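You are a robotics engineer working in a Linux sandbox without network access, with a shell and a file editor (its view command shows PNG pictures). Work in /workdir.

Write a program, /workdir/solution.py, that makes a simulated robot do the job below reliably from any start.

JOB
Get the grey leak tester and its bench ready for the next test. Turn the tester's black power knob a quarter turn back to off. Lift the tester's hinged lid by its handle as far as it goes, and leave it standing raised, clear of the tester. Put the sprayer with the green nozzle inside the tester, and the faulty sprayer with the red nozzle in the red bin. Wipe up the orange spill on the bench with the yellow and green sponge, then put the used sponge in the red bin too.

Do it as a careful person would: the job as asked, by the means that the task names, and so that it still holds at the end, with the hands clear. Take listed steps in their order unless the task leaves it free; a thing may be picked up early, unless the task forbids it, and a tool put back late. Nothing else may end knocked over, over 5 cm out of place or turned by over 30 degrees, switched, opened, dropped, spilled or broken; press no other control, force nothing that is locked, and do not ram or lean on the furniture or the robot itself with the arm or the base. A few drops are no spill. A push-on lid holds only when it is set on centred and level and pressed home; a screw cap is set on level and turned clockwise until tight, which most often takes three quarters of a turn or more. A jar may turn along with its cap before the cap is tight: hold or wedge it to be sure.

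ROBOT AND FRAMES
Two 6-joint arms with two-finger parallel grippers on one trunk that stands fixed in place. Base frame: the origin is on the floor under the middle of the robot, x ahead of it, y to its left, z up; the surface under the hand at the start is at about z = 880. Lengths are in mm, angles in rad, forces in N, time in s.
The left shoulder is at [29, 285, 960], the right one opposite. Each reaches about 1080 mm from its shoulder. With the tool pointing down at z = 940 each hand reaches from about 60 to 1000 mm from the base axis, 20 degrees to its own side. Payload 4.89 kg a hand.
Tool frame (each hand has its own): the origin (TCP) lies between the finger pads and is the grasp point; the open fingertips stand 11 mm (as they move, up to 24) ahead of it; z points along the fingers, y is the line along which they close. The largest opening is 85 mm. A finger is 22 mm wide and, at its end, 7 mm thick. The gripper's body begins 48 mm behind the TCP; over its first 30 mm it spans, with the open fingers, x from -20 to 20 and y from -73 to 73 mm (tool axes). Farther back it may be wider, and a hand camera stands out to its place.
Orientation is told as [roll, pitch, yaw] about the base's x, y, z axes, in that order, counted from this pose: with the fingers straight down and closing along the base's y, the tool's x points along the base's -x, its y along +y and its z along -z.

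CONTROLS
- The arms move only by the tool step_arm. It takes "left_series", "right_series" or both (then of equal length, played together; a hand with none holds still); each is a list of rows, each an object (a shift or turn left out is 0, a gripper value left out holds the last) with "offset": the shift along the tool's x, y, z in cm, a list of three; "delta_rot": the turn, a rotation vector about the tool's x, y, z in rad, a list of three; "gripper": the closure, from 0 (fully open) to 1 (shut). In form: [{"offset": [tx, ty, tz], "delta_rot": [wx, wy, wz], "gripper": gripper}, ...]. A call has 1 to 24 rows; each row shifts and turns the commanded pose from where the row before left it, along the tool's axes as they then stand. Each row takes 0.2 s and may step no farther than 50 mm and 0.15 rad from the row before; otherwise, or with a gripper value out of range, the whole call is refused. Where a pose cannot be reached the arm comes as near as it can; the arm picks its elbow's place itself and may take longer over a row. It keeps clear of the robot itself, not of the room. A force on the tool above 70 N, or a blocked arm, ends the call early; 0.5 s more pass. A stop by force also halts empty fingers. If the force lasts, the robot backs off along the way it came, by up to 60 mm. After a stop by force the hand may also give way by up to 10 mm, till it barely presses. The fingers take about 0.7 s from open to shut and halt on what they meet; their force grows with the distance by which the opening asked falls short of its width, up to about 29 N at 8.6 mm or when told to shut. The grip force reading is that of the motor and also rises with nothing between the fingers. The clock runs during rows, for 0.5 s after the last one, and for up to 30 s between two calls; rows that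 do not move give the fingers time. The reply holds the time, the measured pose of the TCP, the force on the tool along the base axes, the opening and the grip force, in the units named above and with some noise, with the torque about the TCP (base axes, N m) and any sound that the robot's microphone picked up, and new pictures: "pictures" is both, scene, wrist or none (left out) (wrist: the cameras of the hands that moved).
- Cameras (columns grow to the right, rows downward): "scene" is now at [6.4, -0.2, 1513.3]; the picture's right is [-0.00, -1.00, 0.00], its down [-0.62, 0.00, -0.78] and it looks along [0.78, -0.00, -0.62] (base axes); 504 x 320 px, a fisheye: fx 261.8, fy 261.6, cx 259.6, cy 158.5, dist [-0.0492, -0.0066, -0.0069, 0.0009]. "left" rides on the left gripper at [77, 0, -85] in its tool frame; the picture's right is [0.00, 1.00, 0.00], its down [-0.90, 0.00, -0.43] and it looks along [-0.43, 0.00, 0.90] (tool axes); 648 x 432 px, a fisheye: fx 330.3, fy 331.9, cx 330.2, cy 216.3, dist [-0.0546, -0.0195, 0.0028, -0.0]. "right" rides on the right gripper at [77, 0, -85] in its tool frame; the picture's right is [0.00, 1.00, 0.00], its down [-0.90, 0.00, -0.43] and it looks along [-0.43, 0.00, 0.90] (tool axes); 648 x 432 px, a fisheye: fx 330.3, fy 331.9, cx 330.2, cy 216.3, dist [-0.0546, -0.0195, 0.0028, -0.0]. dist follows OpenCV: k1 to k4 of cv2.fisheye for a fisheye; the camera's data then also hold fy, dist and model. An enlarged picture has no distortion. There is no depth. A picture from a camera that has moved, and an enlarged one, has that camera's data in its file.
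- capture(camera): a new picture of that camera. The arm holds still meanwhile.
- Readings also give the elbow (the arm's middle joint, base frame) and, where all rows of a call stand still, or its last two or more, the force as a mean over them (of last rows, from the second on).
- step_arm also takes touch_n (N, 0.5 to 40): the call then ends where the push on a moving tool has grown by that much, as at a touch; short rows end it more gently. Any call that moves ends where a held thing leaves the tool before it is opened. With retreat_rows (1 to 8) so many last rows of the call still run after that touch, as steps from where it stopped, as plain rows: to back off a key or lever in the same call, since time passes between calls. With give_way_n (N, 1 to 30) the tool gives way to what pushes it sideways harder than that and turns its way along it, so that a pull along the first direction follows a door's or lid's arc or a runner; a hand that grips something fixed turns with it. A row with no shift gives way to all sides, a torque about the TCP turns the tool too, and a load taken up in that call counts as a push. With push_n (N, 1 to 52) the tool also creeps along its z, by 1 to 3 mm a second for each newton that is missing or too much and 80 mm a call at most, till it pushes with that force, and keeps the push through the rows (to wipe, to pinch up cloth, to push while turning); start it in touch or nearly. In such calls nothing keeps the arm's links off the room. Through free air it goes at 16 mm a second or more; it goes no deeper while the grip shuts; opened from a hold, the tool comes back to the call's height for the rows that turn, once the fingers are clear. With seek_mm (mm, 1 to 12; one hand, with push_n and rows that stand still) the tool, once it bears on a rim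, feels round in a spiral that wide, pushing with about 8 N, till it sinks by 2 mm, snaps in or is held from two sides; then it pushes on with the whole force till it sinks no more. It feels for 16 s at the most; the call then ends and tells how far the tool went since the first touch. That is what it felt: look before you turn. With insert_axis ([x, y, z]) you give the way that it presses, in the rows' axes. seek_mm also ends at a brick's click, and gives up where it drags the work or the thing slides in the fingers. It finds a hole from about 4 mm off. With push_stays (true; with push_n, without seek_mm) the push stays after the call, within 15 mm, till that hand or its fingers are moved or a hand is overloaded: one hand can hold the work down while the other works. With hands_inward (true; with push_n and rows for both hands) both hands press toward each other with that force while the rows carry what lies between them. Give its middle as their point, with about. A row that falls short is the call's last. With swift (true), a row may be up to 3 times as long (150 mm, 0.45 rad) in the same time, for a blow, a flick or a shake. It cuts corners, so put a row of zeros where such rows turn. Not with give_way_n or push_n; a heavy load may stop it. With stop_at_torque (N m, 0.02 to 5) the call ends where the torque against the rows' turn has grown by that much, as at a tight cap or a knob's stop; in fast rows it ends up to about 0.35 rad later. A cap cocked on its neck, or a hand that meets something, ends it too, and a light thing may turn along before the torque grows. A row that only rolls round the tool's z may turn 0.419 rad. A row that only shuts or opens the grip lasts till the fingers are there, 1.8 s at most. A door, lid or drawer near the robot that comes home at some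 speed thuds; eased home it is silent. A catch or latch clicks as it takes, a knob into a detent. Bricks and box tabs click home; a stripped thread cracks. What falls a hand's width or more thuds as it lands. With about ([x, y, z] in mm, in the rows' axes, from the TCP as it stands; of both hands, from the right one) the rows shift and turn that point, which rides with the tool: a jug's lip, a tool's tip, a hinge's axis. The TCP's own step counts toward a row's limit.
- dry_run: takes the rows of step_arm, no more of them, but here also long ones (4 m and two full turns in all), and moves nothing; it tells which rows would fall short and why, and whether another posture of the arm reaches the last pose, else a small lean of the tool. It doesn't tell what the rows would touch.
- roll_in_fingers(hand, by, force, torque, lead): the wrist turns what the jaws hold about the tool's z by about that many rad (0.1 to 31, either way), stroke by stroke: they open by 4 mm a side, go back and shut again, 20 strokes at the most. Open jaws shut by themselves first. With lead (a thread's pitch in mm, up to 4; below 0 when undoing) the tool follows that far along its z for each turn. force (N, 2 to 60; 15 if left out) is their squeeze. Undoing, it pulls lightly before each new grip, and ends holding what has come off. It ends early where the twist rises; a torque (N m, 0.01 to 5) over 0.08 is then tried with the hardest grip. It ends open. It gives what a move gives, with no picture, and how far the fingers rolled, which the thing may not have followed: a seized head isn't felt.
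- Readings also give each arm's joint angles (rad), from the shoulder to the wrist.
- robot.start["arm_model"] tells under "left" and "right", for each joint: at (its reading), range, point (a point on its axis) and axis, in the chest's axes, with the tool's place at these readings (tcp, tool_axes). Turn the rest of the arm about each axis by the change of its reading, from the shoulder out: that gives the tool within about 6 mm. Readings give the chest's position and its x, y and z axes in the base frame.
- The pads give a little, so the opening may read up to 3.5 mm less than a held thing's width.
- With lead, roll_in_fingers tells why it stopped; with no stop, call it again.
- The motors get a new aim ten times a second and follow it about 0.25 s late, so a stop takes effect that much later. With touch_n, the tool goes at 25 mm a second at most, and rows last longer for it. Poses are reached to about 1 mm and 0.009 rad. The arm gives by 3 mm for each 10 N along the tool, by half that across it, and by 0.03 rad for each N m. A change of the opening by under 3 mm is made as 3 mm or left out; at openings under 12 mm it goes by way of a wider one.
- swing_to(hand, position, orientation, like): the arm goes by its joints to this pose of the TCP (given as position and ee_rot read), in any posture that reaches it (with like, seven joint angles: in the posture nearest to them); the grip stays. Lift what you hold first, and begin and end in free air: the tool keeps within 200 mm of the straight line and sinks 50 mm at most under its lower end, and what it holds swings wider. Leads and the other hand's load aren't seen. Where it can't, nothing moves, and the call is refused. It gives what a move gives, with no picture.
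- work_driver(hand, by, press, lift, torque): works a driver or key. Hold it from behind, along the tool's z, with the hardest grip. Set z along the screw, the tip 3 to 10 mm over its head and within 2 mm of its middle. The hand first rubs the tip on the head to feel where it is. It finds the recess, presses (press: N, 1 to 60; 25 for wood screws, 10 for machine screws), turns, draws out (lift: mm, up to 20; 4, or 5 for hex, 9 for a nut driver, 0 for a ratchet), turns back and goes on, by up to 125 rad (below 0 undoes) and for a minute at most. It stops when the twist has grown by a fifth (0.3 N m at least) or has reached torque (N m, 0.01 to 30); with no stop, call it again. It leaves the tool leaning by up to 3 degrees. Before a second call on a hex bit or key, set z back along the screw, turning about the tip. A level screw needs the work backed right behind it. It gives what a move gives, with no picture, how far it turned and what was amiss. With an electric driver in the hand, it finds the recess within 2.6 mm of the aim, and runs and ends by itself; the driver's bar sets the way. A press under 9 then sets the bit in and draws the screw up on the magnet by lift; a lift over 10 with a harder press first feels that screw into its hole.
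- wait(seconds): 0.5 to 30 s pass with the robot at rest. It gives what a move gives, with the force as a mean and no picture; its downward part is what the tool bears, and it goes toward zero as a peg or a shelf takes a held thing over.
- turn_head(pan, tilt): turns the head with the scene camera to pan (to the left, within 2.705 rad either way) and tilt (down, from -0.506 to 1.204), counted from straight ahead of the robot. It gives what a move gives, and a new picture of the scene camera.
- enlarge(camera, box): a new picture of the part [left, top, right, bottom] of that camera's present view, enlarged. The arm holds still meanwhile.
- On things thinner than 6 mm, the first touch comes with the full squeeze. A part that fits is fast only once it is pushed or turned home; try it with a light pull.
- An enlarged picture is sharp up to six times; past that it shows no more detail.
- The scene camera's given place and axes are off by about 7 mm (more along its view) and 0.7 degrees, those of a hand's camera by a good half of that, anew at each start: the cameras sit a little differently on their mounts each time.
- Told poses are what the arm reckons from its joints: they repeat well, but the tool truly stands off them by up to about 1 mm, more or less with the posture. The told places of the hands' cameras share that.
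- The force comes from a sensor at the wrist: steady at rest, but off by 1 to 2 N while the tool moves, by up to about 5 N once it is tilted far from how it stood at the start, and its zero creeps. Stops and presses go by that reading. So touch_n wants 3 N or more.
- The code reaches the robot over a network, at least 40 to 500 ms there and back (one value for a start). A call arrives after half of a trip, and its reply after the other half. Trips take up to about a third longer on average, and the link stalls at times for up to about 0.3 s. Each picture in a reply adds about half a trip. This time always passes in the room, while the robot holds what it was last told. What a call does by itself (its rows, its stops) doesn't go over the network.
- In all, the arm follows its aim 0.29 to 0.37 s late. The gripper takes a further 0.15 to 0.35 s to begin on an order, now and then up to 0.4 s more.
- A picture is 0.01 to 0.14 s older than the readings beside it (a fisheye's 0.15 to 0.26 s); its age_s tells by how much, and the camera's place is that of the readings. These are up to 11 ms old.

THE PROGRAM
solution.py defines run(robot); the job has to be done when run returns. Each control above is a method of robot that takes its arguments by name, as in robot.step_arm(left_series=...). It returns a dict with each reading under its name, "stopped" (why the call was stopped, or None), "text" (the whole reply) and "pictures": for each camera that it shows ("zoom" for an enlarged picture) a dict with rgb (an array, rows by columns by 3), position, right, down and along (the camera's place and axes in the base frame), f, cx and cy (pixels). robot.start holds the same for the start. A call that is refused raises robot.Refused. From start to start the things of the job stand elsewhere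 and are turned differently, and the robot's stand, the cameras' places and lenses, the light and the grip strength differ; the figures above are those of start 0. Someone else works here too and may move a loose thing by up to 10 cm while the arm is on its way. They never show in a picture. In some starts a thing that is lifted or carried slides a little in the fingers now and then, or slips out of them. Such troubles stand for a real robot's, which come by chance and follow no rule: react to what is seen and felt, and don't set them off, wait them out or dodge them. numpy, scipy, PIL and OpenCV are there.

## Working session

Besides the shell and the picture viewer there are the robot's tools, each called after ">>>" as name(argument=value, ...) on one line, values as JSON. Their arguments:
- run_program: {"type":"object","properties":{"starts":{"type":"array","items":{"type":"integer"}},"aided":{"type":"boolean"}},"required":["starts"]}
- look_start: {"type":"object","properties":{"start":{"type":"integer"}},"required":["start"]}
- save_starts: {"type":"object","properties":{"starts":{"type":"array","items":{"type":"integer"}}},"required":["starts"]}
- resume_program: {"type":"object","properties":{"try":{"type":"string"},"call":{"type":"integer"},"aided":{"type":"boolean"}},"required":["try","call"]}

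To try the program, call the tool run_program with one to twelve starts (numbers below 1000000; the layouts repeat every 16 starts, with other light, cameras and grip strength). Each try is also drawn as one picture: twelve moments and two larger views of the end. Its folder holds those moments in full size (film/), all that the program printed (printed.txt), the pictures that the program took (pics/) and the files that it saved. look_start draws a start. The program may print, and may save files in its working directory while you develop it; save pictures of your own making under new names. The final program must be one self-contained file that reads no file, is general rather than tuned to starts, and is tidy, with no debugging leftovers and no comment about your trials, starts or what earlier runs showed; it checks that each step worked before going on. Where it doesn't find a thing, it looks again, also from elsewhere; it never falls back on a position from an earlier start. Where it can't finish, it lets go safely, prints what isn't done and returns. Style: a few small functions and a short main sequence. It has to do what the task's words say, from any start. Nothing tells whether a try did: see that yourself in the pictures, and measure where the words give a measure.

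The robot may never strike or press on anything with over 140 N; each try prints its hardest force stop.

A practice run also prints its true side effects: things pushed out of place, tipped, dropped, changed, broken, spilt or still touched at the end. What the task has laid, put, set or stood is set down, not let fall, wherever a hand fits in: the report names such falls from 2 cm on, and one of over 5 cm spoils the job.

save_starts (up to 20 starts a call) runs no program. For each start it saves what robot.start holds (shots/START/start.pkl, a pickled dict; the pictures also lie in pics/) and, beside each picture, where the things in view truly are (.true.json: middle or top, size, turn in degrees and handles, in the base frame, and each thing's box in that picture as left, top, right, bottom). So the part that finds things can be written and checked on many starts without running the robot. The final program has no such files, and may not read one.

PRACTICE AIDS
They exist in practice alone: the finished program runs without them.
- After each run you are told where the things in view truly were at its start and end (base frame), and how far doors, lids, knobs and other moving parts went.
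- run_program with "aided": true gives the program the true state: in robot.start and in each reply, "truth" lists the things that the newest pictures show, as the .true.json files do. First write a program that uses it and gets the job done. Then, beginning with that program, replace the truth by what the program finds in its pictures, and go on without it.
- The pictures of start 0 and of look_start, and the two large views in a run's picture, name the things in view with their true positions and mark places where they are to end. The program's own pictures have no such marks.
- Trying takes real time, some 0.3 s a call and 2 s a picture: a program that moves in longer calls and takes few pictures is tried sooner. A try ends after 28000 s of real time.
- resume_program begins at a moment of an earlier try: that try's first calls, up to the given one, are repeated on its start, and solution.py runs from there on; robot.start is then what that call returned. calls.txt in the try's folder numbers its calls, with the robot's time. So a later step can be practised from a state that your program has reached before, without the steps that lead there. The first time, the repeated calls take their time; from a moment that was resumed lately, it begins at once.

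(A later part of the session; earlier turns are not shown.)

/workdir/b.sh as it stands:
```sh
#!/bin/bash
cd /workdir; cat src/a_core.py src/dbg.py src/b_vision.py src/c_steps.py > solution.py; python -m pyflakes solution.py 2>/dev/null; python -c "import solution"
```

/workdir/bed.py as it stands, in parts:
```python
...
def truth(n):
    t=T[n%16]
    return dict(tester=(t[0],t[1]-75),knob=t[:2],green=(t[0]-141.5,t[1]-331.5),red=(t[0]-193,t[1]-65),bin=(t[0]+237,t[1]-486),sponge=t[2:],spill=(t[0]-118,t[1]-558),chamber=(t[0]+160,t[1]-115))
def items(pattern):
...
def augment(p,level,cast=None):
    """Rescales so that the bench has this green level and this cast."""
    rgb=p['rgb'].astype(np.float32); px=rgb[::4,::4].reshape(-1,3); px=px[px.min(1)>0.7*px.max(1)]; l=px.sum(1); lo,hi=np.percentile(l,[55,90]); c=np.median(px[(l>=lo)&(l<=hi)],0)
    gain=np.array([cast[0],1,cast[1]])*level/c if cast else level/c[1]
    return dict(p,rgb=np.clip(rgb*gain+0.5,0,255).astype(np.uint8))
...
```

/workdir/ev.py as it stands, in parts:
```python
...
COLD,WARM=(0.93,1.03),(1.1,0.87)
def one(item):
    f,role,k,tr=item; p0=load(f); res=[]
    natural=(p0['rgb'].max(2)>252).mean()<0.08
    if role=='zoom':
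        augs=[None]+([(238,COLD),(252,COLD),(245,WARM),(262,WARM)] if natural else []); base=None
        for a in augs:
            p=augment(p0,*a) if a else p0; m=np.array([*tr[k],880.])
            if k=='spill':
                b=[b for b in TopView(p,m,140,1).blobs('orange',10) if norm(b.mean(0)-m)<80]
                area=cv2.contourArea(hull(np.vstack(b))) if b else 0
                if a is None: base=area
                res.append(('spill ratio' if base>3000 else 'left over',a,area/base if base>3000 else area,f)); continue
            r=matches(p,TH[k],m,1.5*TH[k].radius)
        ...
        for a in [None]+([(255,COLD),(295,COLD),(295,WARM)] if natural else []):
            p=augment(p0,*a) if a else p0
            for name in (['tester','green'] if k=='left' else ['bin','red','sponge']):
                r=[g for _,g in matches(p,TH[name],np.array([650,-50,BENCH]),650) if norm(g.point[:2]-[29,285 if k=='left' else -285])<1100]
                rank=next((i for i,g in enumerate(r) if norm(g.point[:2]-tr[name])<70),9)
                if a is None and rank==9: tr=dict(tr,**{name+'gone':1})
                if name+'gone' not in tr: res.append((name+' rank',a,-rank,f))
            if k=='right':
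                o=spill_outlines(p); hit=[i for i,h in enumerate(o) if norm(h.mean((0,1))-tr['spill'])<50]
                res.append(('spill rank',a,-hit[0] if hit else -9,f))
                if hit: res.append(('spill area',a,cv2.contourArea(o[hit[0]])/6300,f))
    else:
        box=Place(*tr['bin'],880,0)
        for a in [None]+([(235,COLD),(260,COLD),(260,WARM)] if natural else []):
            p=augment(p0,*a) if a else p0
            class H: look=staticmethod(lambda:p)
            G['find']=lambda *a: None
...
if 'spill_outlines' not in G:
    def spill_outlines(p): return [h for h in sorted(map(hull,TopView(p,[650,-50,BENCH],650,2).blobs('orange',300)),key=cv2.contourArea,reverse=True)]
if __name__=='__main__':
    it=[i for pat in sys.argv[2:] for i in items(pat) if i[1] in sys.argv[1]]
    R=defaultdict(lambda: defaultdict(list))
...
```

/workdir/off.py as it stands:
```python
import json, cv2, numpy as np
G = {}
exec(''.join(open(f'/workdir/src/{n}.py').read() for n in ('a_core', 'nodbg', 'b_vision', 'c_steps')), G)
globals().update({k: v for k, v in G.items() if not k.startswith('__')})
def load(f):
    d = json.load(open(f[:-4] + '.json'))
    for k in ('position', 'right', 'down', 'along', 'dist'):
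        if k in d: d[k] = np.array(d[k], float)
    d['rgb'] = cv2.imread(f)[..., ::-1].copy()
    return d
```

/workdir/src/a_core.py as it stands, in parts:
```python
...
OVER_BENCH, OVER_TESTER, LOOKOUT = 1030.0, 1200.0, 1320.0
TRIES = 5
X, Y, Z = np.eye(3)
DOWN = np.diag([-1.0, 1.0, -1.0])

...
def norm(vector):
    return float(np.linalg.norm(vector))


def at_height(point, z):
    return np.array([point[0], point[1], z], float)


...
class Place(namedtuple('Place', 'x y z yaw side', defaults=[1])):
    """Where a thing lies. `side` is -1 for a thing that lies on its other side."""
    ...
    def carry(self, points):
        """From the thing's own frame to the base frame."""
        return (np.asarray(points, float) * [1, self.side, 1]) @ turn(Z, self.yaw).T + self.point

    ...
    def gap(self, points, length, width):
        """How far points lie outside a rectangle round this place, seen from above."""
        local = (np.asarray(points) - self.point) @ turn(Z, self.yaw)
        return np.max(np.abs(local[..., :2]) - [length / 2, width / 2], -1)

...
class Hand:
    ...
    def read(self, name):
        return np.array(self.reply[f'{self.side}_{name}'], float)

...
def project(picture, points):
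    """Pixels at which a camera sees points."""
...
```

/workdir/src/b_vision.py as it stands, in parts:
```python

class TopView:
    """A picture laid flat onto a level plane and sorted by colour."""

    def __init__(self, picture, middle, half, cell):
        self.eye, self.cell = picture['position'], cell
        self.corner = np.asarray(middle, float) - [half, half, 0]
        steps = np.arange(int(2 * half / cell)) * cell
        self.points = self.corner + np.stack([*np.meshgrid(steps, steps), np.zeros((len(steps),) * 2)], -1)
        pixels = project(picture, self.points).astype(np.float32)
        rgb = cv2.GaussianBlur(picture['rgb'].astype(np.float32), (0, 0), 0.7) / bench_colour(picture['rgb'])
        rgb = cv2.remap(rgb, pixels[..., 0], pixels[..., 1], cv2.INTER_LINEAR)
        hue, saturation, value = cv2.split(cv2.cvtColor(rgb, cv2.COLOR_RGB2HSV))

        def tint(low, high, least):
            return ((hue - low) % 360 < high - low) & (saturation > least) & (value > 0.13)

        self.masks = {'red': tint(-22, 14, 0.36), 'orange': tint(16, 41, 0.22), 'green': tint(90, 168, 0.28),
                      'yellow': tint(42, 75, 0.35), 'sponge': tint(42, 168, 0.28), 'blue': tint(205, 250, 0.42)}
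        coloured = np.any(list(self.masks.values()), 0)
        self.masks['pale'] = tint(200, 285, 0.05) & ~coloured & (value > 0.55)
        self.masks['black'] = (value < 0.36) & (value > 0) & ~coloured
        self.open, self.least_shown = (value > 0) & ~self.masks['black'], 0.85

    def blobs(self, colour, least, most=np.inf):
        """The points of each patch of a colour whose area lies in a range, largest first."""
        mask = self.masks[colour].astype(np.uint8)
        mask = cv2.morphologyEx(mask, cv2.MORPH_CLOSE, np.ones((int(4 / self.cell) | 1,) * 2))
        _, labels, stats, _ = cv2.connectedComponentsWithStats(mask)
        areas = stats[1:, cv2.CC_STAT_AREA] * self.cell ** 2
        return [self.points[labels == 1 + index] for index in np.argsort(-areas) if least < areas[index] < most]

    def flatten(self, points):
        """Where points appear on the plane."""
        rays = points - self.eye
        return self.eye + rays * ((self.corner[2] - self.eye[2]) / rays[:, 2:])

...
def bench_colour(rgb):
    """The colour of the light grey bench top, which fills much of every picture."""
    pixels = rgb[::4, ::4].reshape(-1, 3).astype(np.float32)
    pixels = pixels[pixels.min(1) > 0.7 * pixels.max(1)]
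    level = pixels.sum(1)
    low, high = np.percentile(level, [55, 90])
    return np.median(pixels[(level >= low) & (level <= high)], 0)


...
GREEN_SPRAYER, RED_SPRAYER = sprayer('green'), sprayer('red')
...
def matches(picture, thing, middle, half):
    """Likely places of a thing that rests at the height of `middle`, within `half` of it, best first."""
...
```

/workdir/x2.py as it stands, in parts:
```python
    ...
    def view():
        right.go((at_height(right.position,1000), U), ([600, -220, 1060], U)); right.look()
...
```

```bash
cd /workdir && ls runs/040_start240003/pics | grep png | tr '\n' ' '; echo; ls runs/040_start280007/pics | grep png | tr '\n' ' '; cat tile.py; cat vis.py; cat survey.py
```

```text
000_left.png 000_right.png 000_scene.png 002_left.png 004_right.png 009_left.png 012_zoom.png 016_left.png 019_left.png 023_left.png 029_zoom.png 050_zoom.png 078_left.png 080_zoom.png 085_zoom.png 103_left.png 108_right.png 111_right.png 114_right.png 118_right.png 120_zoom.png 124_right.png 127_zoom.png 130_right.png 132_zoom.png 134_zoom.png 138_right.png 140_zoom.png 143_right.png 145_zoom.png 
000_left.png 000_right.png 000_scene.png 002_left.png 004_right.png 009_left.png 011_zoom.png 015_left.png 018_left.png 022_left.png 028_zoom.png 047_zoom.png 074_left.png 076_zoom.png 081_zoom.png 099_left.png 104_right.png 107_right.png 110_right.png 114_right.png 116_zoom.png 120_right.png 122_zoom.png 127_zoom.png 130_zoom.png 141_right.png 144_right.png 147_right.png 149_zoom.png 153_right.png 163_right.png 165_right.png 168_right.png 172_zoom.png 175_right.png import sys, numpy as np, cv2
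out=sys.argv[1]; cols=int(sys.argv[2]); W=int(sys.argv[3]); fs=sys.argv[4:]
ims=[]
for f in fs:
    im=cv2.imread(f); im=cv2.resize(im,(W,int(round(im.shape[0]*W/im.shape[1]))),interpolation=cv2.INTER_AREA if W<im.shape[1] else cv2.INTER_CUBIC)
    p=f.split('/'); cv2.putText(im,(p[1][:14]+' ' if len(p)>2 else '')+p[-1][:-4],(4,16),0,0.5,(0,255,255),1); ims.append(im)
rows=[]
for i in range(0,len(ims),cols):
    r=ims[i:i+cols]; H=max(a.shape[0] for a in r)
    r=[np.pad(a,((0,H-a.shape[0]),(0,0),(0,0))) for a in r]+[np.zeros((H,W,3),np.uint8)]*(cols-len(r))
    rows.append(np.hstack(r))
cv2.imwrite(out,np.vstack(rows))
import numpy as np, cv2, json
def load(f):
    d=json.load(open(f[:-4]+'.json')); 
    for k in ('position','right','down','along','dist'):
        if k in d: d[k]=np.array(d[k],float)
    d['rgb']=cv2.imread(f)[...,::-1].copy(); return d
def project(pic,P):
    d=np.asarray(P,float)-pic['position']
    x,y,z=d@pic['right'],d@pic['down'],d@pic['along']
    if 'dist' in pic:
        r=np.hypot(x,y)+1e-9; t=np.arctan2(r,z); k=pic['dist']
        s=t*(1+k[0]*t**2+k[1]*t**4+k[2]*t**6+k[3]*t**8)/r
    else: s=1/z
    return np.stack([pic['cx']+pic['f']*x*s,pic['cy']+pic.get('fy',pic['f'])*y*s],-1)
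def ray(pic,uv):
    uv=np.asarray(uv,float)
    x=(uv[...,0]-pic['cx'])/pic['f']; y=(uv[...,1]-pic['cy'])/pic.get('fy',pic['f'])
    if 'dist' in pic:
        r=np.hypot(x,y)+1e-9; t=r.copy(); k=pic['dist']
        for _ in range(20): t=r/(1+k[0]*t**2+k[1]*t**4+k[2]*t**6+k[3]*t**8)
        x,y,z=x*np.sin(t)/r,y*np.sin(t)/r,np.cos(t)
    else: z=np.ones_like(x)
    d=x[...,None]*pic['right']+y[...,None]*pic['down']+z[...,None]*pic['along']
    return d/np.linalg.norm(d,axis=-1,keepdims=True)
def hit(pic,uv,val,ax=2):
    d=ray(pic,uv); return pic['position']+d*((val-pic['position'][ax])/d[...,ax])[...,None]
def tri(obs):
    A=np.zeros((3,3)); b=np.zeros(3)
    for pic,uv in obs:
        d=ray(pic,uv); M=np.eye(3)-np.outer(d,d); A+=M; b+=M@pic['position']
    return np.linalg.solve(A,b)
def ortho(pic,z,x0,x1,y0,y1,s=1.,grid=0):
    xs=np.arange(x1,x0,-1/s); ys=np.arange(y1,y0,-1/s)
    X,Y=np.meshgrid(xs,ys,indexing='ij'); uv=project(pic,np.stack([X,Y,np.full_like(X,z)],-1)).astype(np.float32)
    im=cv2.remap(pic['rgb'],uv[...,0],uv[...,1],cv2.INTER_CUBIC)
    if grid:
        for x in np.arange(np.ceil(x0/grid)*grid,x1,grid):
            r=int((x1-x)*s); im[r:r+1]=im[r:r+1]//2+np.array([0,60,120],np.uint8); cv2.putText(im,str(int(x)),(2,r-2),0,.4,(255,0,255),1)
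        for y in np.arange(np.ceil(y0/grid)*grid,y1,grid):
            c=int((y1-y)*s); im[:,c:c+1]=im[:,c:c+1]//2+np.array([0,60,120],np.uint8); cv2.putText(im,str(int(y)),(c+2,12),0,.4,(255,0,255),1)
    return im
def save(f,im): cv2.imwrite(f,np.ascontiguousarray(im[...,::-1]))
from off import *
import glob
rows=[]
for d in sorted(glob.glob('shots/5???'))+['runs/040_start280007','runs/040_start240003','runs/035_start100001']:
    for side in ('left','right'):
        im=cv2.imread(f'{d}/pics/000_{side}.png')[...,::-1].astype(np.float32)
        px=im[::2,::2].reshape(-1,3); px=px[(px.min(1)>0.7*px.max(1))]
        l=px.sum(1); lo,hi=np.percentile(l,[55,90]); lev=np.median(px[(l>=lo)&(l<=hi)],0)[1]
        u=px[px.max(1)<250]; u=u[np.argsort(u.sum(1))][-len(u)//3:]; c=np.median(u,0)
        g=im.mean(2); noise=np.median(np.abs(g-cv2.GaussianBlur(g,(0,0),1))[100:200,200:450])
        sharp=np.percentile(np.hypot(cv2.Sobel(cv2.GaussianBlur(g,(0,0),.5),-1,1,0),cv2.Sobel(cv2.GaussianBlur(g,(0,0),.5),-1,0,1)),99.5)/lev
        rows.append((d.split('/')[1][-6:]+side[0],im.mean(),lev,c[0]/c[1],c[2]/c[1],noise/lev*100,sharp))
for k,name in enumerate(['mean','level','R/G','B/G','noise','sharp'],1):
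    s=sorted(rows,key=lambda r:r[k]); print(name,'median %.2f'%s[len(s)//2][k],'| low',' '.join(f'{r[0]}:{r[k]:.2f}' for r in s[:6]),'| high',' '.join(f'{r[0]}:{r[k]:.2f}' for r in s[-9:]))
```

```bash
cd /workdir && A=runs/040_start240003/pics; B=runs/040_start280007/pics; python tile.py v/o1.png 4 400 $A/124_right.png $A/127_zoom.png $A/130_right.png $A/140_zoom.png $B/120_right.png $B/127_zoom.png $B/130_zoom.png $B/153_right.png $B/163_right.png $B/165_right.png $B/168_right.png $B/172_zoom.png; python survey.py
```

```text
mean median 118.75 | low 5052l:79.70 5013l:91.22 5082l:96.81 5040l:98.29 5014r:98.33 5043l:98.99 | high 5069r:139.97 5051r:141.29 5067r:141.40 5072r:144.11 5035r:144.81 100001r:147.36 5099r:148.19 5026r:149.61 280007r:162.71
level median 174.00 | low 5052l:114.00 5013l:132.00 5001l:134.00 5043l:135.00 5082l:136.00 5040l:140.00 | high 5067r:216.00 5058r:218.00 5069r:229.00 5099r:231.00 5072r:233.00 5026r:238.00 100001r:240.00 5035r:252.00 280007r:255.00
R/G median 1.01 | low 5086l:0.93 5025l:0.94 5095r:0.95 5021l:0.95 5050l:0.95 5099l:0.95 | high 5002l:1.07 5091r:1.07 5018l:1.07 5074l:1.08 5049l:1.08 5023r:1.08 5096r:1.08 5091l:1.12 5064l:1.12
B/G median 0.94 | low 5091l:0.86 5091r:0.88 5064l:0.88 5059l:0.89 5030r:0.89 5040r:0.89 | high 5086l:1.00 5054l:1.00 5025l:1.01 5088l:1.01 5099l:1.01 240003r:1.01 5060l:1.01 5010l:1.02 5081l:1.02
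noise median 0.44 | low 280007r:0.09 5038r:0.20 5045r:0.20 5058r:0.20 5026r:0.22 5022r:0.22 | high 5020l:0.86 5008l:0.90 5083l:0.97 5052l:0.97 5007l:0.97 5047l:1.01 5016l:1.02 5073l:1.04 5096l:1.04
sharp median 2.28 | low 5078r:1.54 5006r:1.62 5037r:1.64 5060r:1.64 5041r:1.67 5062r:1.71 | high 5043l:2.95 5057l:2.96 5048l:2.96 5016l:2.98 5013l:2.98 5001l:3.01 5091l:3.03 5081l:3.05 5035l:3.25
```

View /workdir/v/o1.png

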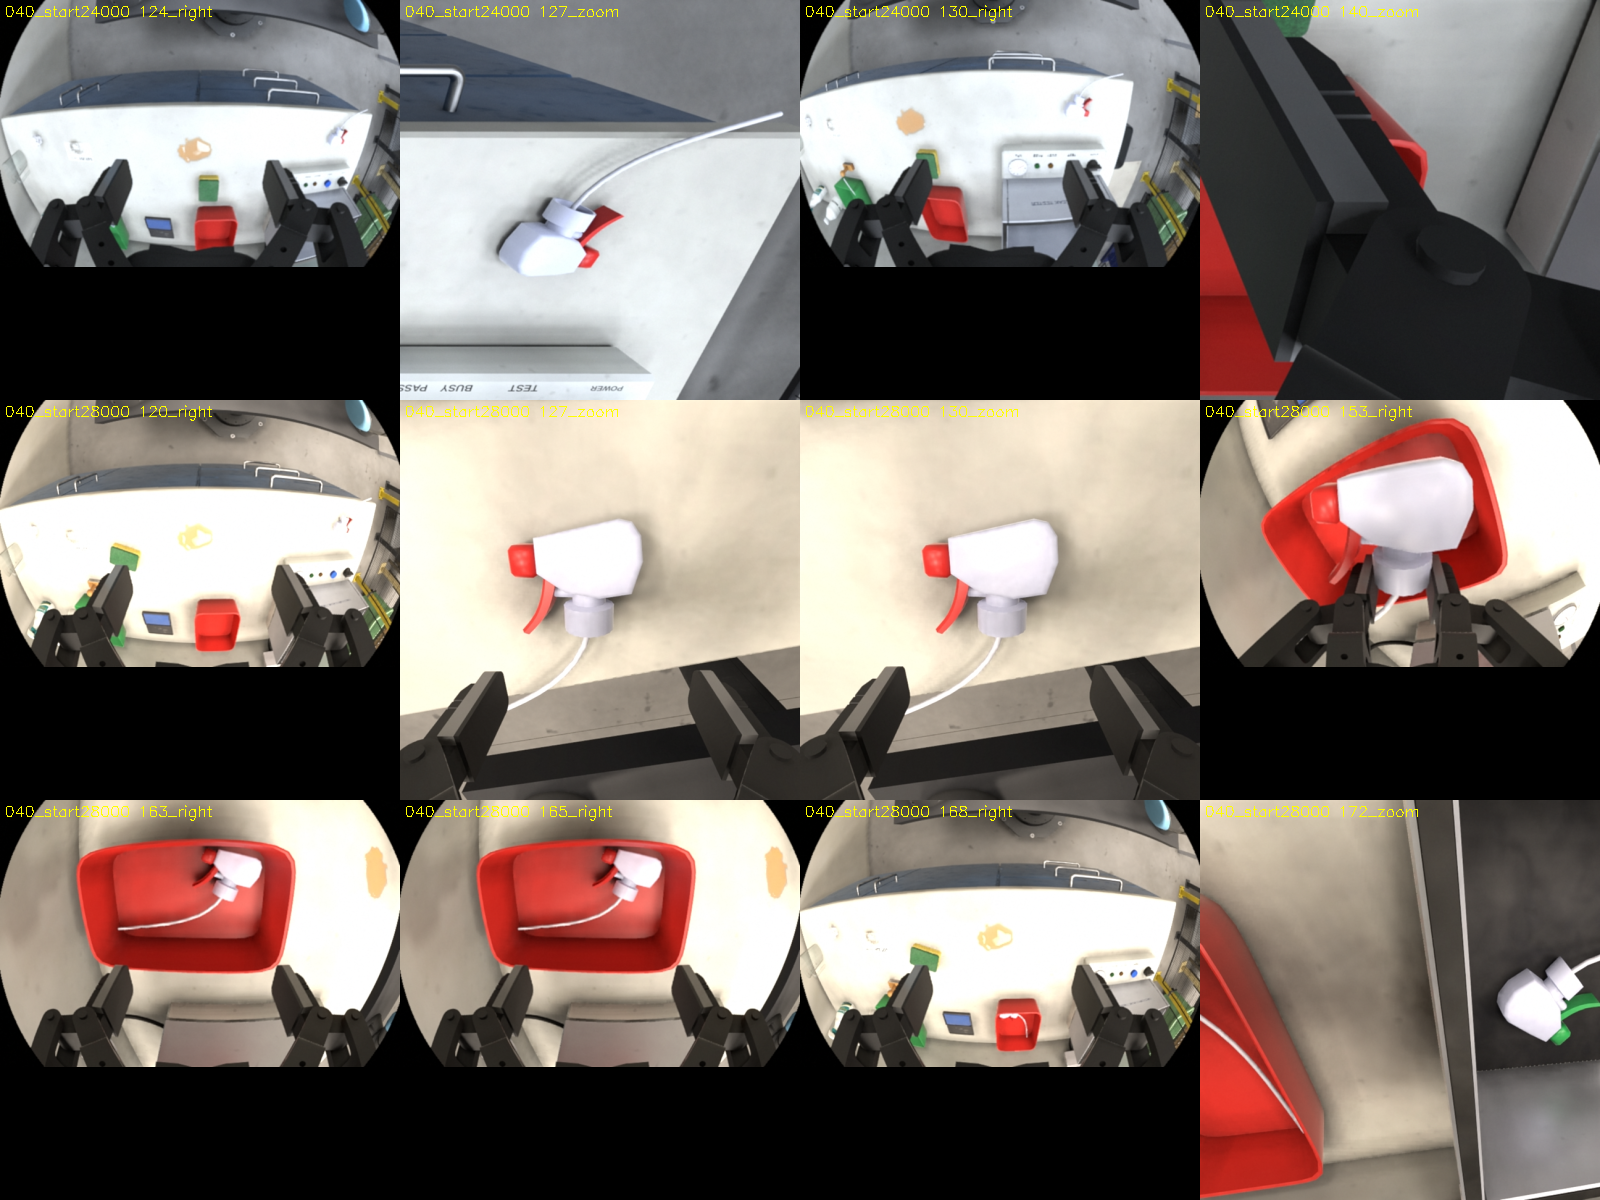

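```bash
cd /workdir && cp -r src src_bak_2215 && python - <<'EOF'
import re
p='src/b_vision.py'; s=open(p).read()
s=s.replace("""        rgb = cv2.GaussianBlur(picture['rgb'].astype(np.float32), (0, 0), 0.7) / bench_colour(picture['rgb'])
        rgb = cv2.remap(rgb, pixels[..., 0], pixels[..., 1], cv2.INTER_LINEAR)
        hue,""","""        rgb = cv2.GaussianBlur(picture['rgb'].astype(np.float32), (0, 0), 0.7)
        rgb = cv2.remap(rgb, pixels[..., 0], pixels[..., 1], cv2.INTER_LINEAR)
        clipped, rgb = rgb > CLIPPED, rgb / bench_colour(picture['rgb'])
        rgb = np.where(clipped, rgb.max(2, keepdims=True), rgb)
        hue,""")
s=s.replace("""        self.masks['pale'] = tint(200, 285, 0.05) & ~coloured & (value > 0.55)
""","""        self.masks['pale'] = (tint(200, 285, 0.05) | clipped[..., 2]) & ~coloured & (value > 0.55)
        self.masks['amber'] = self.masks['orange'] | tint(16, 62, 0.22) & clipped[..., 0]
""")
s=s.replace('''    """The colour of the light grey bench top, which fills much of every picture."""
    pixels = rgb[::4, ::4].reshape(-1, 3).astype(np.float32)
    pixels = pixels[pixels.min(1) > 0.7 * pixels.max(1)]
    level = pixels.sum(1)
    low, high = np.percentile(level, [55, 90])
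    return np.median(pixels[(level >= low) & (level <= high)], 0)
''','''    """The colour of the light grey bench top, which fills much of every picture and may be overexposed."""
    pixels = rgb[::4, ::4].reshape(-1, 3).astype(np.float32)
    pixels = pixels[pixels.min(1) > 0.7 * pixels.max(1)]
    pixels = pixels[np.argsort(pixels.sum(1))[:int(0.9 * len(pixels))]]
    level = np.median(pixels[-int(0.39 * len(pixels)):].mean(1))
    pixels = pixels[pixels.max(1) <= CLIPPED]
    cast = np.median(pixels[-int(CF * len(pixels)):], 0)
    return cast * level / cast.mean()
''')
s=s.replace("\n\nclass TopView:","\nCF = 0.25\n\nclass TopView:",1)
open(p,'w').write(s)
p='src/a_core.py'; s=open(p).read()
s=s.replace("TRIES = 5\n","TRIES = 5\nCLIPPED = 251\n")
open(p,'w').write(s)
EOF
cat > t_cast.py <<'EOF'
from bed import *
it=[i for pat in ('runs/040_start2[1-7]*','runs/035_start[2-4]*') for i in items(pat)]
def old(rgb):
    px=rgb[::4,::4].reshape(-1,3).astype(np.float32); px=px[px.min(1)>0.7*px.max(1)]; l=px.sum(1); lo,hi=np.percentile(l,[55,90]); return np.median(px[(l>=lo)&(l<=hi)],0)
from collections import defaultdict
R=defaultdict(list)
for f,role,k,tr in it:
    p=load(f)
    if (p['rgb'].max(2)>252).mean()>0.08: continue
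    for lev,cast in ((None,None),(245,(0.93,1.03)),(245,(1.1,.87)),(265,(1.1,.87)),(295,(0.93,1.03)),(295,(1.1,.87))):
        if lev and lev>270 and role=='zoom': continue
        q=augment(p,lev,cast) if lev else p
        c0=old(p['rgb']); want=np.array(cast) if cast else c0[[0,2]]/c0[1]
        for cf in (0.1,0.25,0.39):
            G['CF']=cf; c=bench_colour(q['rgb']); R[role,lev,cast,cf].append(np.abs(c[[0,2]]/c[1]/want-1).max())
for k in sorted(R,key=str): print(k,np.round(np.percentile(R[k],[50,90,100]),3))
EOF
export OMP_NUM_THREADS=1 OPENBLAS_NUM_THREADS=1; python t_cast.py
```

```text
('bin', 245, (0.93, 1.03), 0.1) [0.016 0.052 0.062]
('bin', 245, (0.93, 1.03), 0.25) [0.019 0.037 0.065]
('bin', 245, (0.93, 1.03), 0.39) [0.012 0.041 0.062]
('bin', 245, (1.1, 0.87), 0.1) [0.013 0.054 0.068]
('bin', 245, (1.1, 0.87), 0.25) [0.014 0.033 0.067]
('bin', 245, (1.1, 0.87), 0.39) [0.013 0.039 0.06 ]
('bin', 265, (1.1, 0.87), 0.1) [0.018 0.052 0.067]
('bin', 265, (1.1, 0.87), 0.25) [0.012 0.046 0.07 ]
('bin', 265, (1.1, 0.87), 0.39) [0.013 0.05  0.066]
('bin', 295, (0.93, 1.03), 0.1) [0.021 0.064 0.087]
('bin', 295, (0.93, 1.03), 0.25) [0.011 0.067 0.087]
('bin', 295, (0.93, 1.03), 0.39) [0.013 0.077 0.099]
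('bin', 295, (1.1, 0.87), 0.1) [0.015 0.052 0.061]
('bin', 295, (1.1, 0.87), 0.25) [0.012 0.061 0.075]
('bin', 295, (1.1, 0.87), 0.39) [0.014 0.063 0.077]
('bin', None, None, 0.1) [0.022 0.071 0.103]
('bin', None, None, 0.25) [0.014 0.047 0.064]
('bin', None, None, 0.39) [0.005 0.006 0.007]
('look', 245, (0.93, 1.03), 0.1) [0.006 0.054 0.063]
('look', 245, (0.93, 1.03), 0.25) [0.009 0.04  0.052]
('look', 245, (0.93, 1.03), 0.39) [0.016 0.032 0.05 ]
('look', 245, (1.1, 0.87), 0.1) [0.008 0.057 0.066]
('look', 245, (1.1, 0.87), 0.25) [0.022 0.045 0.051]
('look', 245, (1.1, 0.87), 0.39) [0.021 0.035 0.041]
('look', 265, (1.1, 0.87), 0.1) [0.018 0.051 0.061]
('look', 265, (1.1, 0.87), 0.25) [0.022 0.039 0.044]
('look', 265, (1.1, 0.87), 0.39) [0.017 0.034 0.043]
('look', 295, (0.93, 1.03), 0.1) [0.019 0.036 0.05 ]
('look', 295, (0.93, 1.03), 0.25) [0.021 0.033 0.043]
('look', 295, (0.93, 1.03), 0.39) [0.017 0.029 0.037]
('look', 295, (1.1, 0.87), 0.1) [0.021 0.033 0.061]
('look', 295, (1.1, 0.87), 0.25) [0.02  0.031 0.038]
('look', 295, (1.1, 0.87), 0.39) [0.017 0.032 0.041]
('look', None, None, 0.1) [0.005 0.011 0.033]
('look', None, None, 0.25) [0.004 0.008 0.044]
('look', None, None, 0.39) [0.    0.006 0.006]
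('zoom', 245, (0.93, 1.03), 0.1) [0.005 0.01  0.029]
('zoom', 245, (0.93, 1.03), 0.25) [0.005 0.009 0.051]
('zoom', 245, (0.93, 1.03), 0.39) [0.005 0.011 0.034]
('zoom', 245, (1.1, 0.87), 0.1) [0.006 0.011 0.025]
('zoom', 245, (1.1, 0.87), 0.25) [0.007 0.014 0.05 ]
('zoom', 245, (1.1, 0.87), 0.39) [0.009 0.017 0.039]
('zoom', 265, (1.1, 0.87), 0.1) [0.009 0.019 0.036]
('zoom', 265, (1.1, 0.87), 0.25) [0.011 0.022 0.047]
('zoom', 265, (1.1, 0.87), 0.39) [0.012 0.032 0.056]
('zoom', None, None, 0.1) [0.004 0.007 0.028]
('zoom', None, None, 0.25) [0.004 0.007 0.019]
('zoom', None, None, 0.39) [0.    0.006 0.008]
```

```bash
cd /workdir && python - <<'EOF'
p='src/b_vision.py'; s=open(p).read()
s=s.replace("""    level = np.median(pixels[-int(0.39 * len(pixels)):].mean(1))
    pixels = pixels[pixels.max(1) <= CLIPPED]
    cast = np.median(pixels[-int(CF * len(pixels)):], 0)
    return cast * level / cast.mean()
""","""    level, cast = (np.median(part[int(0.6 * len(part)):], 0) for part in (pixels, pixels[pixels.max(1) <= CLIPPED]))
    return cast * level.mean() / cast.mean()
""")
s=s.replace("\nCF = 0.25\n\nclass TopView:","\n\nclass TopView:",1)
open(p,'w').write(s)
p='ev.py'; s=open(p).read()
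s=s.replace(".blobs('orange',300)),key=cv2.contourArea,reverse=True)]",".blobs('amber',300)),key=cv2.contourArea,reverse=True) if 3000<cv2.contourArea(h)<40000 and norm(h.mean((0,1))-[29,-285])<950 and Place(*TR['chamber'],880,0).gap(at_height(h.mean((0,1)),880),240,310)>0]")
s=s.replace("o=spill_outlines(p)","globals()['TR']=tr; o=spill_outlines(p)")
open(p,'w').write(s)
EOF
export OMP_NUM_THREADS=1 OPENBLAS_NUM_THREADS=1; time python ev.py zoom,look,bin 'runs/040_start2[1-7]*' 'runs/040_start280007' 'runs/035_start[2-4]*'
```

```text
bin below     | nat: 0.86 0.94 0.95 | 235c: 0.93 0.94 0.95 | 260c: 0.92 0.94 0.95 | 260w: 0.83 0.89 0.95
bin rank      | nat: 0.00 0.00 0.00 | 255c: 0.00 0.00 0.00 | 295c: 0.00 0.00 0.00 | 295w: 0.00 0.00 0.00
bin shift     | 238c: -1.72 -1.20 -0.05 | 252c: -0.86 -0.72 -0.05 | 245w: -1.07 -0.90 -0.04 | 262w: -1.07 -0.90 -0.13
bin zoom      | nat: 0.00 0.95 0.98 | 238c: 0.95 0.97 0.98 | 252c: 0.95 0.97 0.98 | 245w: 0.95 0.97 0.98 | 262w: 0.95 0.97 0.98
green rank    | nat: 0.00 0.00 0.00 | 255c: 0.00 0.00 0.00 | 295c: 0.00 0.00 0.00 | 295w: -1.00 0.00 0.00
green shift   | 238c: -1.42 -1.32 -0.01 | 252c: -48.03 -46.41 -0.29 | 245w: -1.84 -1.59 -0.22 | 262w: -5.48 -4.75 -0.29
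green zoom    | nat: 0.73 0.73 0.92 | 238c: 0.73 0.73 0.92 | 252c: 0.89 0.89 0.91 | 245w: 0.72 0.72 0.90 | 262w: 0.71 0.71 0.90
knob shift    | 238c: -0.50 -0.49 -0.05 | 252c: -0.83 -0.41 -0.04 | 245w: -1.06 -0.50 -0.26 | 262w: -1.07 -0.62 -0.32
knob zoom     | nat: 0.86 0.87 0.88 | 238c: 0.86 0.87 0.88 | 252c: 0.86 0.86 0.88 | 245w: 0.86 0.86 0.88 | 262w: 0.84 0.85 0.87
left over     | nat: 0.00 0.00 0.00 0.00 | 238c: 0.00 0.00 0.00 0.00 | 252c: 0.00 0.00 0.00 0.00 | 245w: 0.00 0.00 0.00 0.00 | 262w: 0.00 0.00 0.00 0.00
pale same     | 235c: 1.00 1.00 1.00 | 260c: 1.00 1.00 1.00 | 260w: 1.00 1.00 1.00
red rank      | nat: 0.00 0.00 0.00 | 255c: -9.00 -9.00 0.00 | 295c: -9.00 -9.00 0.00 | 295w: -9.00 -9.00 0.00
red shift     | 238c: -1.01 -0.56 -0.03 | 252c: -82.88 -81.66 -0.20 | 245w: -0.65 -0.55 -0.25 | 262w: -1.22 -0.96 -0.62
red zoom      | nat: 0.85 0.85 0.92 | 238c: 0.84 0.85 0.92 | 252c: 0.69 0.69 0.91 | 245w: 0.68 0.68 0.88 | 262w: 0.65 0.66 0.88
spill area    | nat: 0.51 0.84 0.92 0.98 | 255c: 0.89 0.92 0.94 0.98 | 295c: 0.60 0.67 0.92 0.97 | 295w: 0.51 0.53 0.69 0.81
spill rank    | nat: -9.00 0.00 0.00 | 255c: 0.00 0.00 0.00 | 295c: 0.00 0.00 0.00 | 295w: -9.00 -9.00 -1.00
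spill ratio   | nat: 1.00 1.00 1.00 1.00 | 238c: 1.00 1.00 1.00 1.00 | 252c: 0.99 0.99 1.00 1.00 | 245w: 0.99 0.99 1.00 1.00 | 262w: 0.99 0.99 1.00 1.00
sponge rank   | nat: 0.00 0.00 0.00 | 255c: 0.00 0.00 0.00 | 295c: 0.00 0.00 0.00 | 295w: 0.00 0.00 0.00
sponge same   | 235c: 1.00 1.00 1.00 | 260c: 1.00 1.00 1.00 | 260w: 1.00 1.00 1.00
sponge shift  | 238c: -0.94 -0.43 -0.02 | 252c: -1.23 -0.93 -0.03 | 245w: -0.92 -0.87 -0.02 | 262w: -1.21 -1.15 -0.05
sponge zoom   | nat: 0.92 0.92 0.96 | 238c: 0.92 0.92 0.96 | 252c: 0.92 0.92 0.96 | 245w: 0.92 0.92 0.96 | 262w: 0.92 0.92 0.96
tester rank   | nat: 0.00 0.00 0.00 | 255c: 0.00 0.00 0.00 | 295c: -9.00 0.00 0.00 | 295w: 0.00 0.00 0.00
tester shift  | 238c: -1.82 -0.64 -0.02 | 252c: -0.64 -0.08 -0.03 | 245w: -0.65 -0.17 -0.02 | 262w: -1.65 -0.60 -0.06
tester zoom   | nat: 0.75 0.80 0.88 | 238c: 0.76 0.81 0.88 | 252c: 0.76 0.81 0.88 | 245w: 0.76 0.80 0.88 | 262w: 0.76 0.81 0.88
real	1m48.574s
user	3m14.301s
sys	0m17.250s
```

```bash
cd /workdir && python - <<'EOF'
p='src/b_vision.py'; s=open(p).read()
s=s.replace("""        rgb = np.where(clipped, rgb.max(2, keepdims=True), rgb)
        hue, saturation, value = cv2.split(cv2.cvtColor(rgb, cv2.COLOR_RGB2HSV))
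""","""        glare = clipped.any(2) & (rgb[..., 2] > GL)
        rgb = np.where(clipped, rgb.max(2, keepdims=True), rgb)
        hue, saturation, value = cv2.split(cv2.cvtColor(rgb, cv2.COLOR_RGB2HSV))
""")
s=s.replace("(tint(200, 285, 0.05) | clipped[..., 2])","(tint(200, 285, 0.05) | glare)")
s=s.replace("\n\nclass TopView:","\nimport os; GL = float(os.environ.get('GL', 1.04))\n\nclass TopView:",1)
open(p,'w').write(s)
p='ev.py'; s=open(p).read()
s=s.replace("if i[1] in sys.argv[1]]","if i[1] in sys.argv[1] or (i[1]=='zoom' and i[2] in sys.argv[1].split(','))]")
s=s.replace("[(238,COLD),(252,COLD),(245,WARM),(262,WARM)]","[(228,COLD),(238,COLD),(245,COLD),(255,COLD),(230,WARM),(245,WARM),(262,WARM)]")
open(p,'w').write(s)
EOF
export OMP_NUM_THREADS=1 OPENBLAS_NUM_THREADS=1; for g in 1.02 1.05 1.09; do echo GL $g; GL=$g python ev.py green,red 'runs/040_start2[1-7]*' 'runs/040_start280007' 'runs/035_start[2-4]*'; done
```

```text
GL 1.02
green shift   | 228c: -1.32 -0.47 -0.01 | 238c: -1.42 -1.32 -0.01 | 245c: -44.82 -44.06 -38.80 | 255c: -44.82 -43.25 -40.09 | 230w: -0.46 -0.05 -0.02 | 245w: -4.72 -1.13 -0.03 | 262w: -47.95 -47.10 -0.05
green zoom    | nat: 0.73 0.73 0.92 | 228c: 0.73 0.73 0.92 | 238c: 0.73 0.73 0.92 | 245c: 0.46 0.48 0.73 | 255c: 0.44 0.46 0.71 | 230w: 0.73 0.73 0.92 | 245w: 0.72 0.72 0.91 | 262w: 0.89 0.89 0.91
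red shift     | 228c: -0.69 -0.55 -0.04 | 238c: -1.01 -0.56 -0.03 | 245c: -9.01 -5.00 -0.55 | 255c: -42.43 -42.26 -0.92 | 230w: -46.24 -1.02 -0.16 | 245w: -47.31 -45.27 -0.25 | 262w: -82.48 -82.04 -0.55
red zoom      | nat: 0.85 0.85 0.92 | 228c: 0.69 0.70 0.91 | 238c: 0.84 0.85 0.92 | 245c: 0.65 0.66 0.69 | 255c: 0.53 0.55 0.67 | 230w: 0.70 0.85 0.91 | 245w: 0.69 0.69 0.91 | 262w: 0.68 0.69 0.91
GL 1.05
green shift   | 228c: -1.32 -0.47 -0.01 | 238c: -46.35 -44.97 -9.10 | 245c: -44.82 -44.06 -38.80 | 255c: -44.82 -43.25 -40.09 | 230w: -1.79 -0.46 -0.02 | 245w: -1.59 -0.70 -0.03 | 262w: -5.48 -1.14 -0.02
green zoom    | nat: 0.73 0.73 0.92 | 228c: 0.73 0.73 0.92 | 238c: 0.50 0.51 0.76 | 245c: 0.46 0.48 0.73 | 255c: 0.44 0.46 0.71 | 230w: 0.73 0.73 0.92 | 245w: 0.73 0.73 0.92 | 262w: 0.72 0.72 0.91
red shift     | 228c: -0.69 -0.55 -0.04 | 238c: -9.15 -5.22 -0.57 | 245c: -9.01 -5.00 -0.55 | 255c: -42.43 -42.26 -0.92 | 230w: -1.02 -0.62 -0.16 | 245w: -46.63 -0.65 -0.30 | 262w: -44.72 -44.37 -0.44
red zoom      | nat: 0.70 0.85 0.92 | 228c: 0.69 0.70 0.91 | 238c: 0.67 0.68 0.70 | 245c: 0.65 0.66 0.69 | 255c: 0.53 0.55 0.67 | 230w: 0.70 0.85 0.91 | 245w: 0.69 0.84 0.91 | 262w: 0.68 0.68 0.91
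GL 1.09
green shift   | 228c: -39.20 -39.15 -1.32 | 238c: -46.35 -44.97 -9.10 | 245c: -44.82 -44.06 -38.80 | 255c: -44.82 -43.25 -40.09 | 230w: -1.79 -1.32 -0.02 | 245w: -1.59 -1.32 -0.03 | 262w: -1.78 -1.36 -0.28
green zoom    | nat: 0.73 0.73 0.92 | 228c: 0.52 0.53 0.88 | 238c: 0.50 0.51 0.76 | 245c: 0.46 0.48 0.73 | 255c: 0.44 0.46 0.71 | 230w: 0.73 0.73 0.92 | 245w: 0.73 0.73 0.92 | 262w: 0.72 0.73 0.92
red shift     | 228c: -4.96 -0.82 -0.48 | 238c: -9.15 -5.22 -0.57 | 245c: -9.01 -5.00 -0.55 | 255c: -42.43 -42.26 -0.92 | 230w: -1.02 -0.62 -0.16 | 245w: -0.65 -0.55 -0.25 | 262w: -1.57 -1.22 -0.41
red zoom      | nat: 0.70 0.70 0.92 | 228c: 0.68 0.69 0.77 | 238c: 0.67 0.68 0.70 | 245c: 0.65 0.66 0.69 | 255c: 0.53 0.55 0.67 | 230w: 0.69 0.70 0.91 | 245w: 0.68 0.68 0.91 | 262w: 0.84 0.84 0.91
```

```bash
cd /workdir && export OMP_NUM_THREADS=1 OPENBLAS_NUM_THREADS=1; GL=1.02 python ev.py green,red 'runs/040_start*' 'runs/035_start*' | cut -c1-200; python - <<'EOF'
import pickle
R=pickle.load(open('/tmp/ev.pkl','rb'))
for n in ('green zoom','red zoom'):
    print(n,[(round(v,2),f[9:]) for v,f in sorted(R[n][None])[:12]])
print([(round(v,2),f[9:]) for v,f in sorted(R['red zoom'][(228,(0.93,1.03))])[:12]])
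EOF
```

```text
green shift   | 228c: -2.29 -0.47 -0.01 | 238c: -2.26 -1.13 -0.03 | 245c: -44.82 -43.76 -39.24 | 255c: -45.11 -43.15 -40.38 | 230w: -2.29 -0.65 -0.02 | 245w: -4.72 -0.98 -0.03 | 262w: -47.95 -1.14 -0.
green zoom    | nat: 0.73 0.89 0.93 | 228c: 0.73 0.90 0.93 | 238c: 0.73 0.90 0.92 | 245c: 0.46 0.57 0.73 | 255c: 0.44 0.55 0.71 | 230w: 0.73 0.89 0.92 | 245w: 0.72 0.89 0.92 | 262w: 0.89 0.89 0.91
red shift     | 228c: -0.96 -0.65 -0.02 | 238c: -1.17 -0.92 -0.03 | 245c: -38.51 -6.98 -0.55 | 255c: -43.88 -42.05 -0.93 | 230w: -46.24 -0.92 -0.09 | 245w: -47.31 -1.04 -0.26 | 262w: -82.48 -46.51 -0.
red zoom      | nat: 0.83 0.85 0.92 | 228c: 0.69 0.83 0.92 | 238c: 0.83 0.84 0.92 | 245c: 0.55 0.66 0.69 | 255c: 0.52 0.54 0.67 | 230w: 0.70 0.84 0.92 | 245w: 0.69 0.83 0.91 | 262w: 0.68 0.70 0.91
green zoom [(0.73, 'start230002/pics/075_zoom.png'), (0.73, 'start200002/pics/072_zoom.png'), (0.89, 'start900003/pics/077_zoom.png'), (0.89, 'start400008/pics/077_zoom.png'), (0.9, 'start320010/pics/081_zoom.png'), (0.9, 'start230002/pics/088_zoom.png'), (0.9, 'start500009/pics/076_zoom.png'), (0.9, 'start270006/pics/081_zoom.png'), (0.91, 'start250004/pics/081_zoom.png'), (0.91, 'start100001/pics/076_zoom.png'), (0.91, 'start600010/pics/077_zoom.png'), (0.92, 'start240003/pics/085_zoom.png')]
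red zoom [(0.83, 'start700011/pics/114_zoom.png'), (0.84, 'start654321/pics/114_zoom.png'), (0.84, 'start777777/pics/117_zoom.png'), (0.85, 'start210000/pics/121_zoom.png'), (0.85, 'start240003/pics/127_zoom.png'), (0.85, 'start500009/pics/115_zoom.png'), (0.86, 'start290008/pics/122_zoom.png'), (0.86, 'start900003/pics/116_zoom.png'), (0.86, 'start300007/pics/114_zoom.png'), (0.86, 'start400008/pics/116_zoom.png'), (0.88, 'start800012/pics/114_zoom.png'), (0.9, 'start210000/pics/126_zoom.png')]
[(0.69, 'start240003/pics/127_zoom.png'), (0.7, 'start240003/pics/134_zoom.png'), (0.83, 'start700011/pics/114_zoom.png'), (0.83, 'start654321/pics/114_zoom.png'), (0.84, 'start777777/pics/117_zoom.png'), (0.84, 'start210000/pics/121_zoom.png'), (0.85, 'start290008/pics/122_zoom.png'), (0.85, 'start500009/pics/115_zoom.png'), (0.85, 'start900003/pics/116_zoom.png'), (0.86, 'start300007/pics/114_zoom.png'), (0.86, 'start400008/pics/116_zoom.png'), (0.88, 'start800012/pics/114_zoom.png')]
```

```bash
cd /workdir && cat > t_show.py <<'EOF'
from bed import *
import sys
def panel(f,name,aug=None):
    thing=dict(green=GREEN_SPRAYER,red=RED_SPRAYER)[name]; tr=truth(int(f.split('start')[1].split('/')[0]))
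    p=load(f); p=augment(p,*aug) if aug else p; m=np.array([*tr[name],880.])
    r=matches(p,thing,m,112); view=TopView(p,m+12*Z,100,0.5)
    px=project(p,view.points).astype(np.float32); im=cv2.remap(p['rgb'],px[...,0],px[...,1],1)
    mk=np.full_like(im,90); mk[view.masks['pale']]=(200,200,255); mk[view.masks[name]]=(255,0,0) if name=='red' else (0,200,0); mk[view.masks['black']]=0
    for solids in thing.parts.values():
        for s in solids:
            o=(view.flatten(r[0][1].carry(s))-view.corner)[:,:2]/view.cell; cv2.polylines(mk,[cv2.convexHull(np.int32(o))],True,(255,255,0),1)
    cv2.putText(mk,str([round(a,2) for a,_ in r]),(4,20),0,.6,(255,255,255),1)
    return np.vstack([im,mk])
C,W=(0.93,1.03),(1.1,.87)
ims=[panel('runs/040_start230002/pics/075_zoom.png','green'),panel('runs/035_start200002/pics/072_zoom.png','green'),panel('runs/040_start240003/pics/127_zoom.png','red'),panel('runs/040_start240003/pics/127_zoom.png','red',(228,C))]
cv2.imwrite('v/o2.png',np.hstack(ims)[...,::-1])
EOF
GL=1.02 python t_show.py
```

```text
(no output)
```

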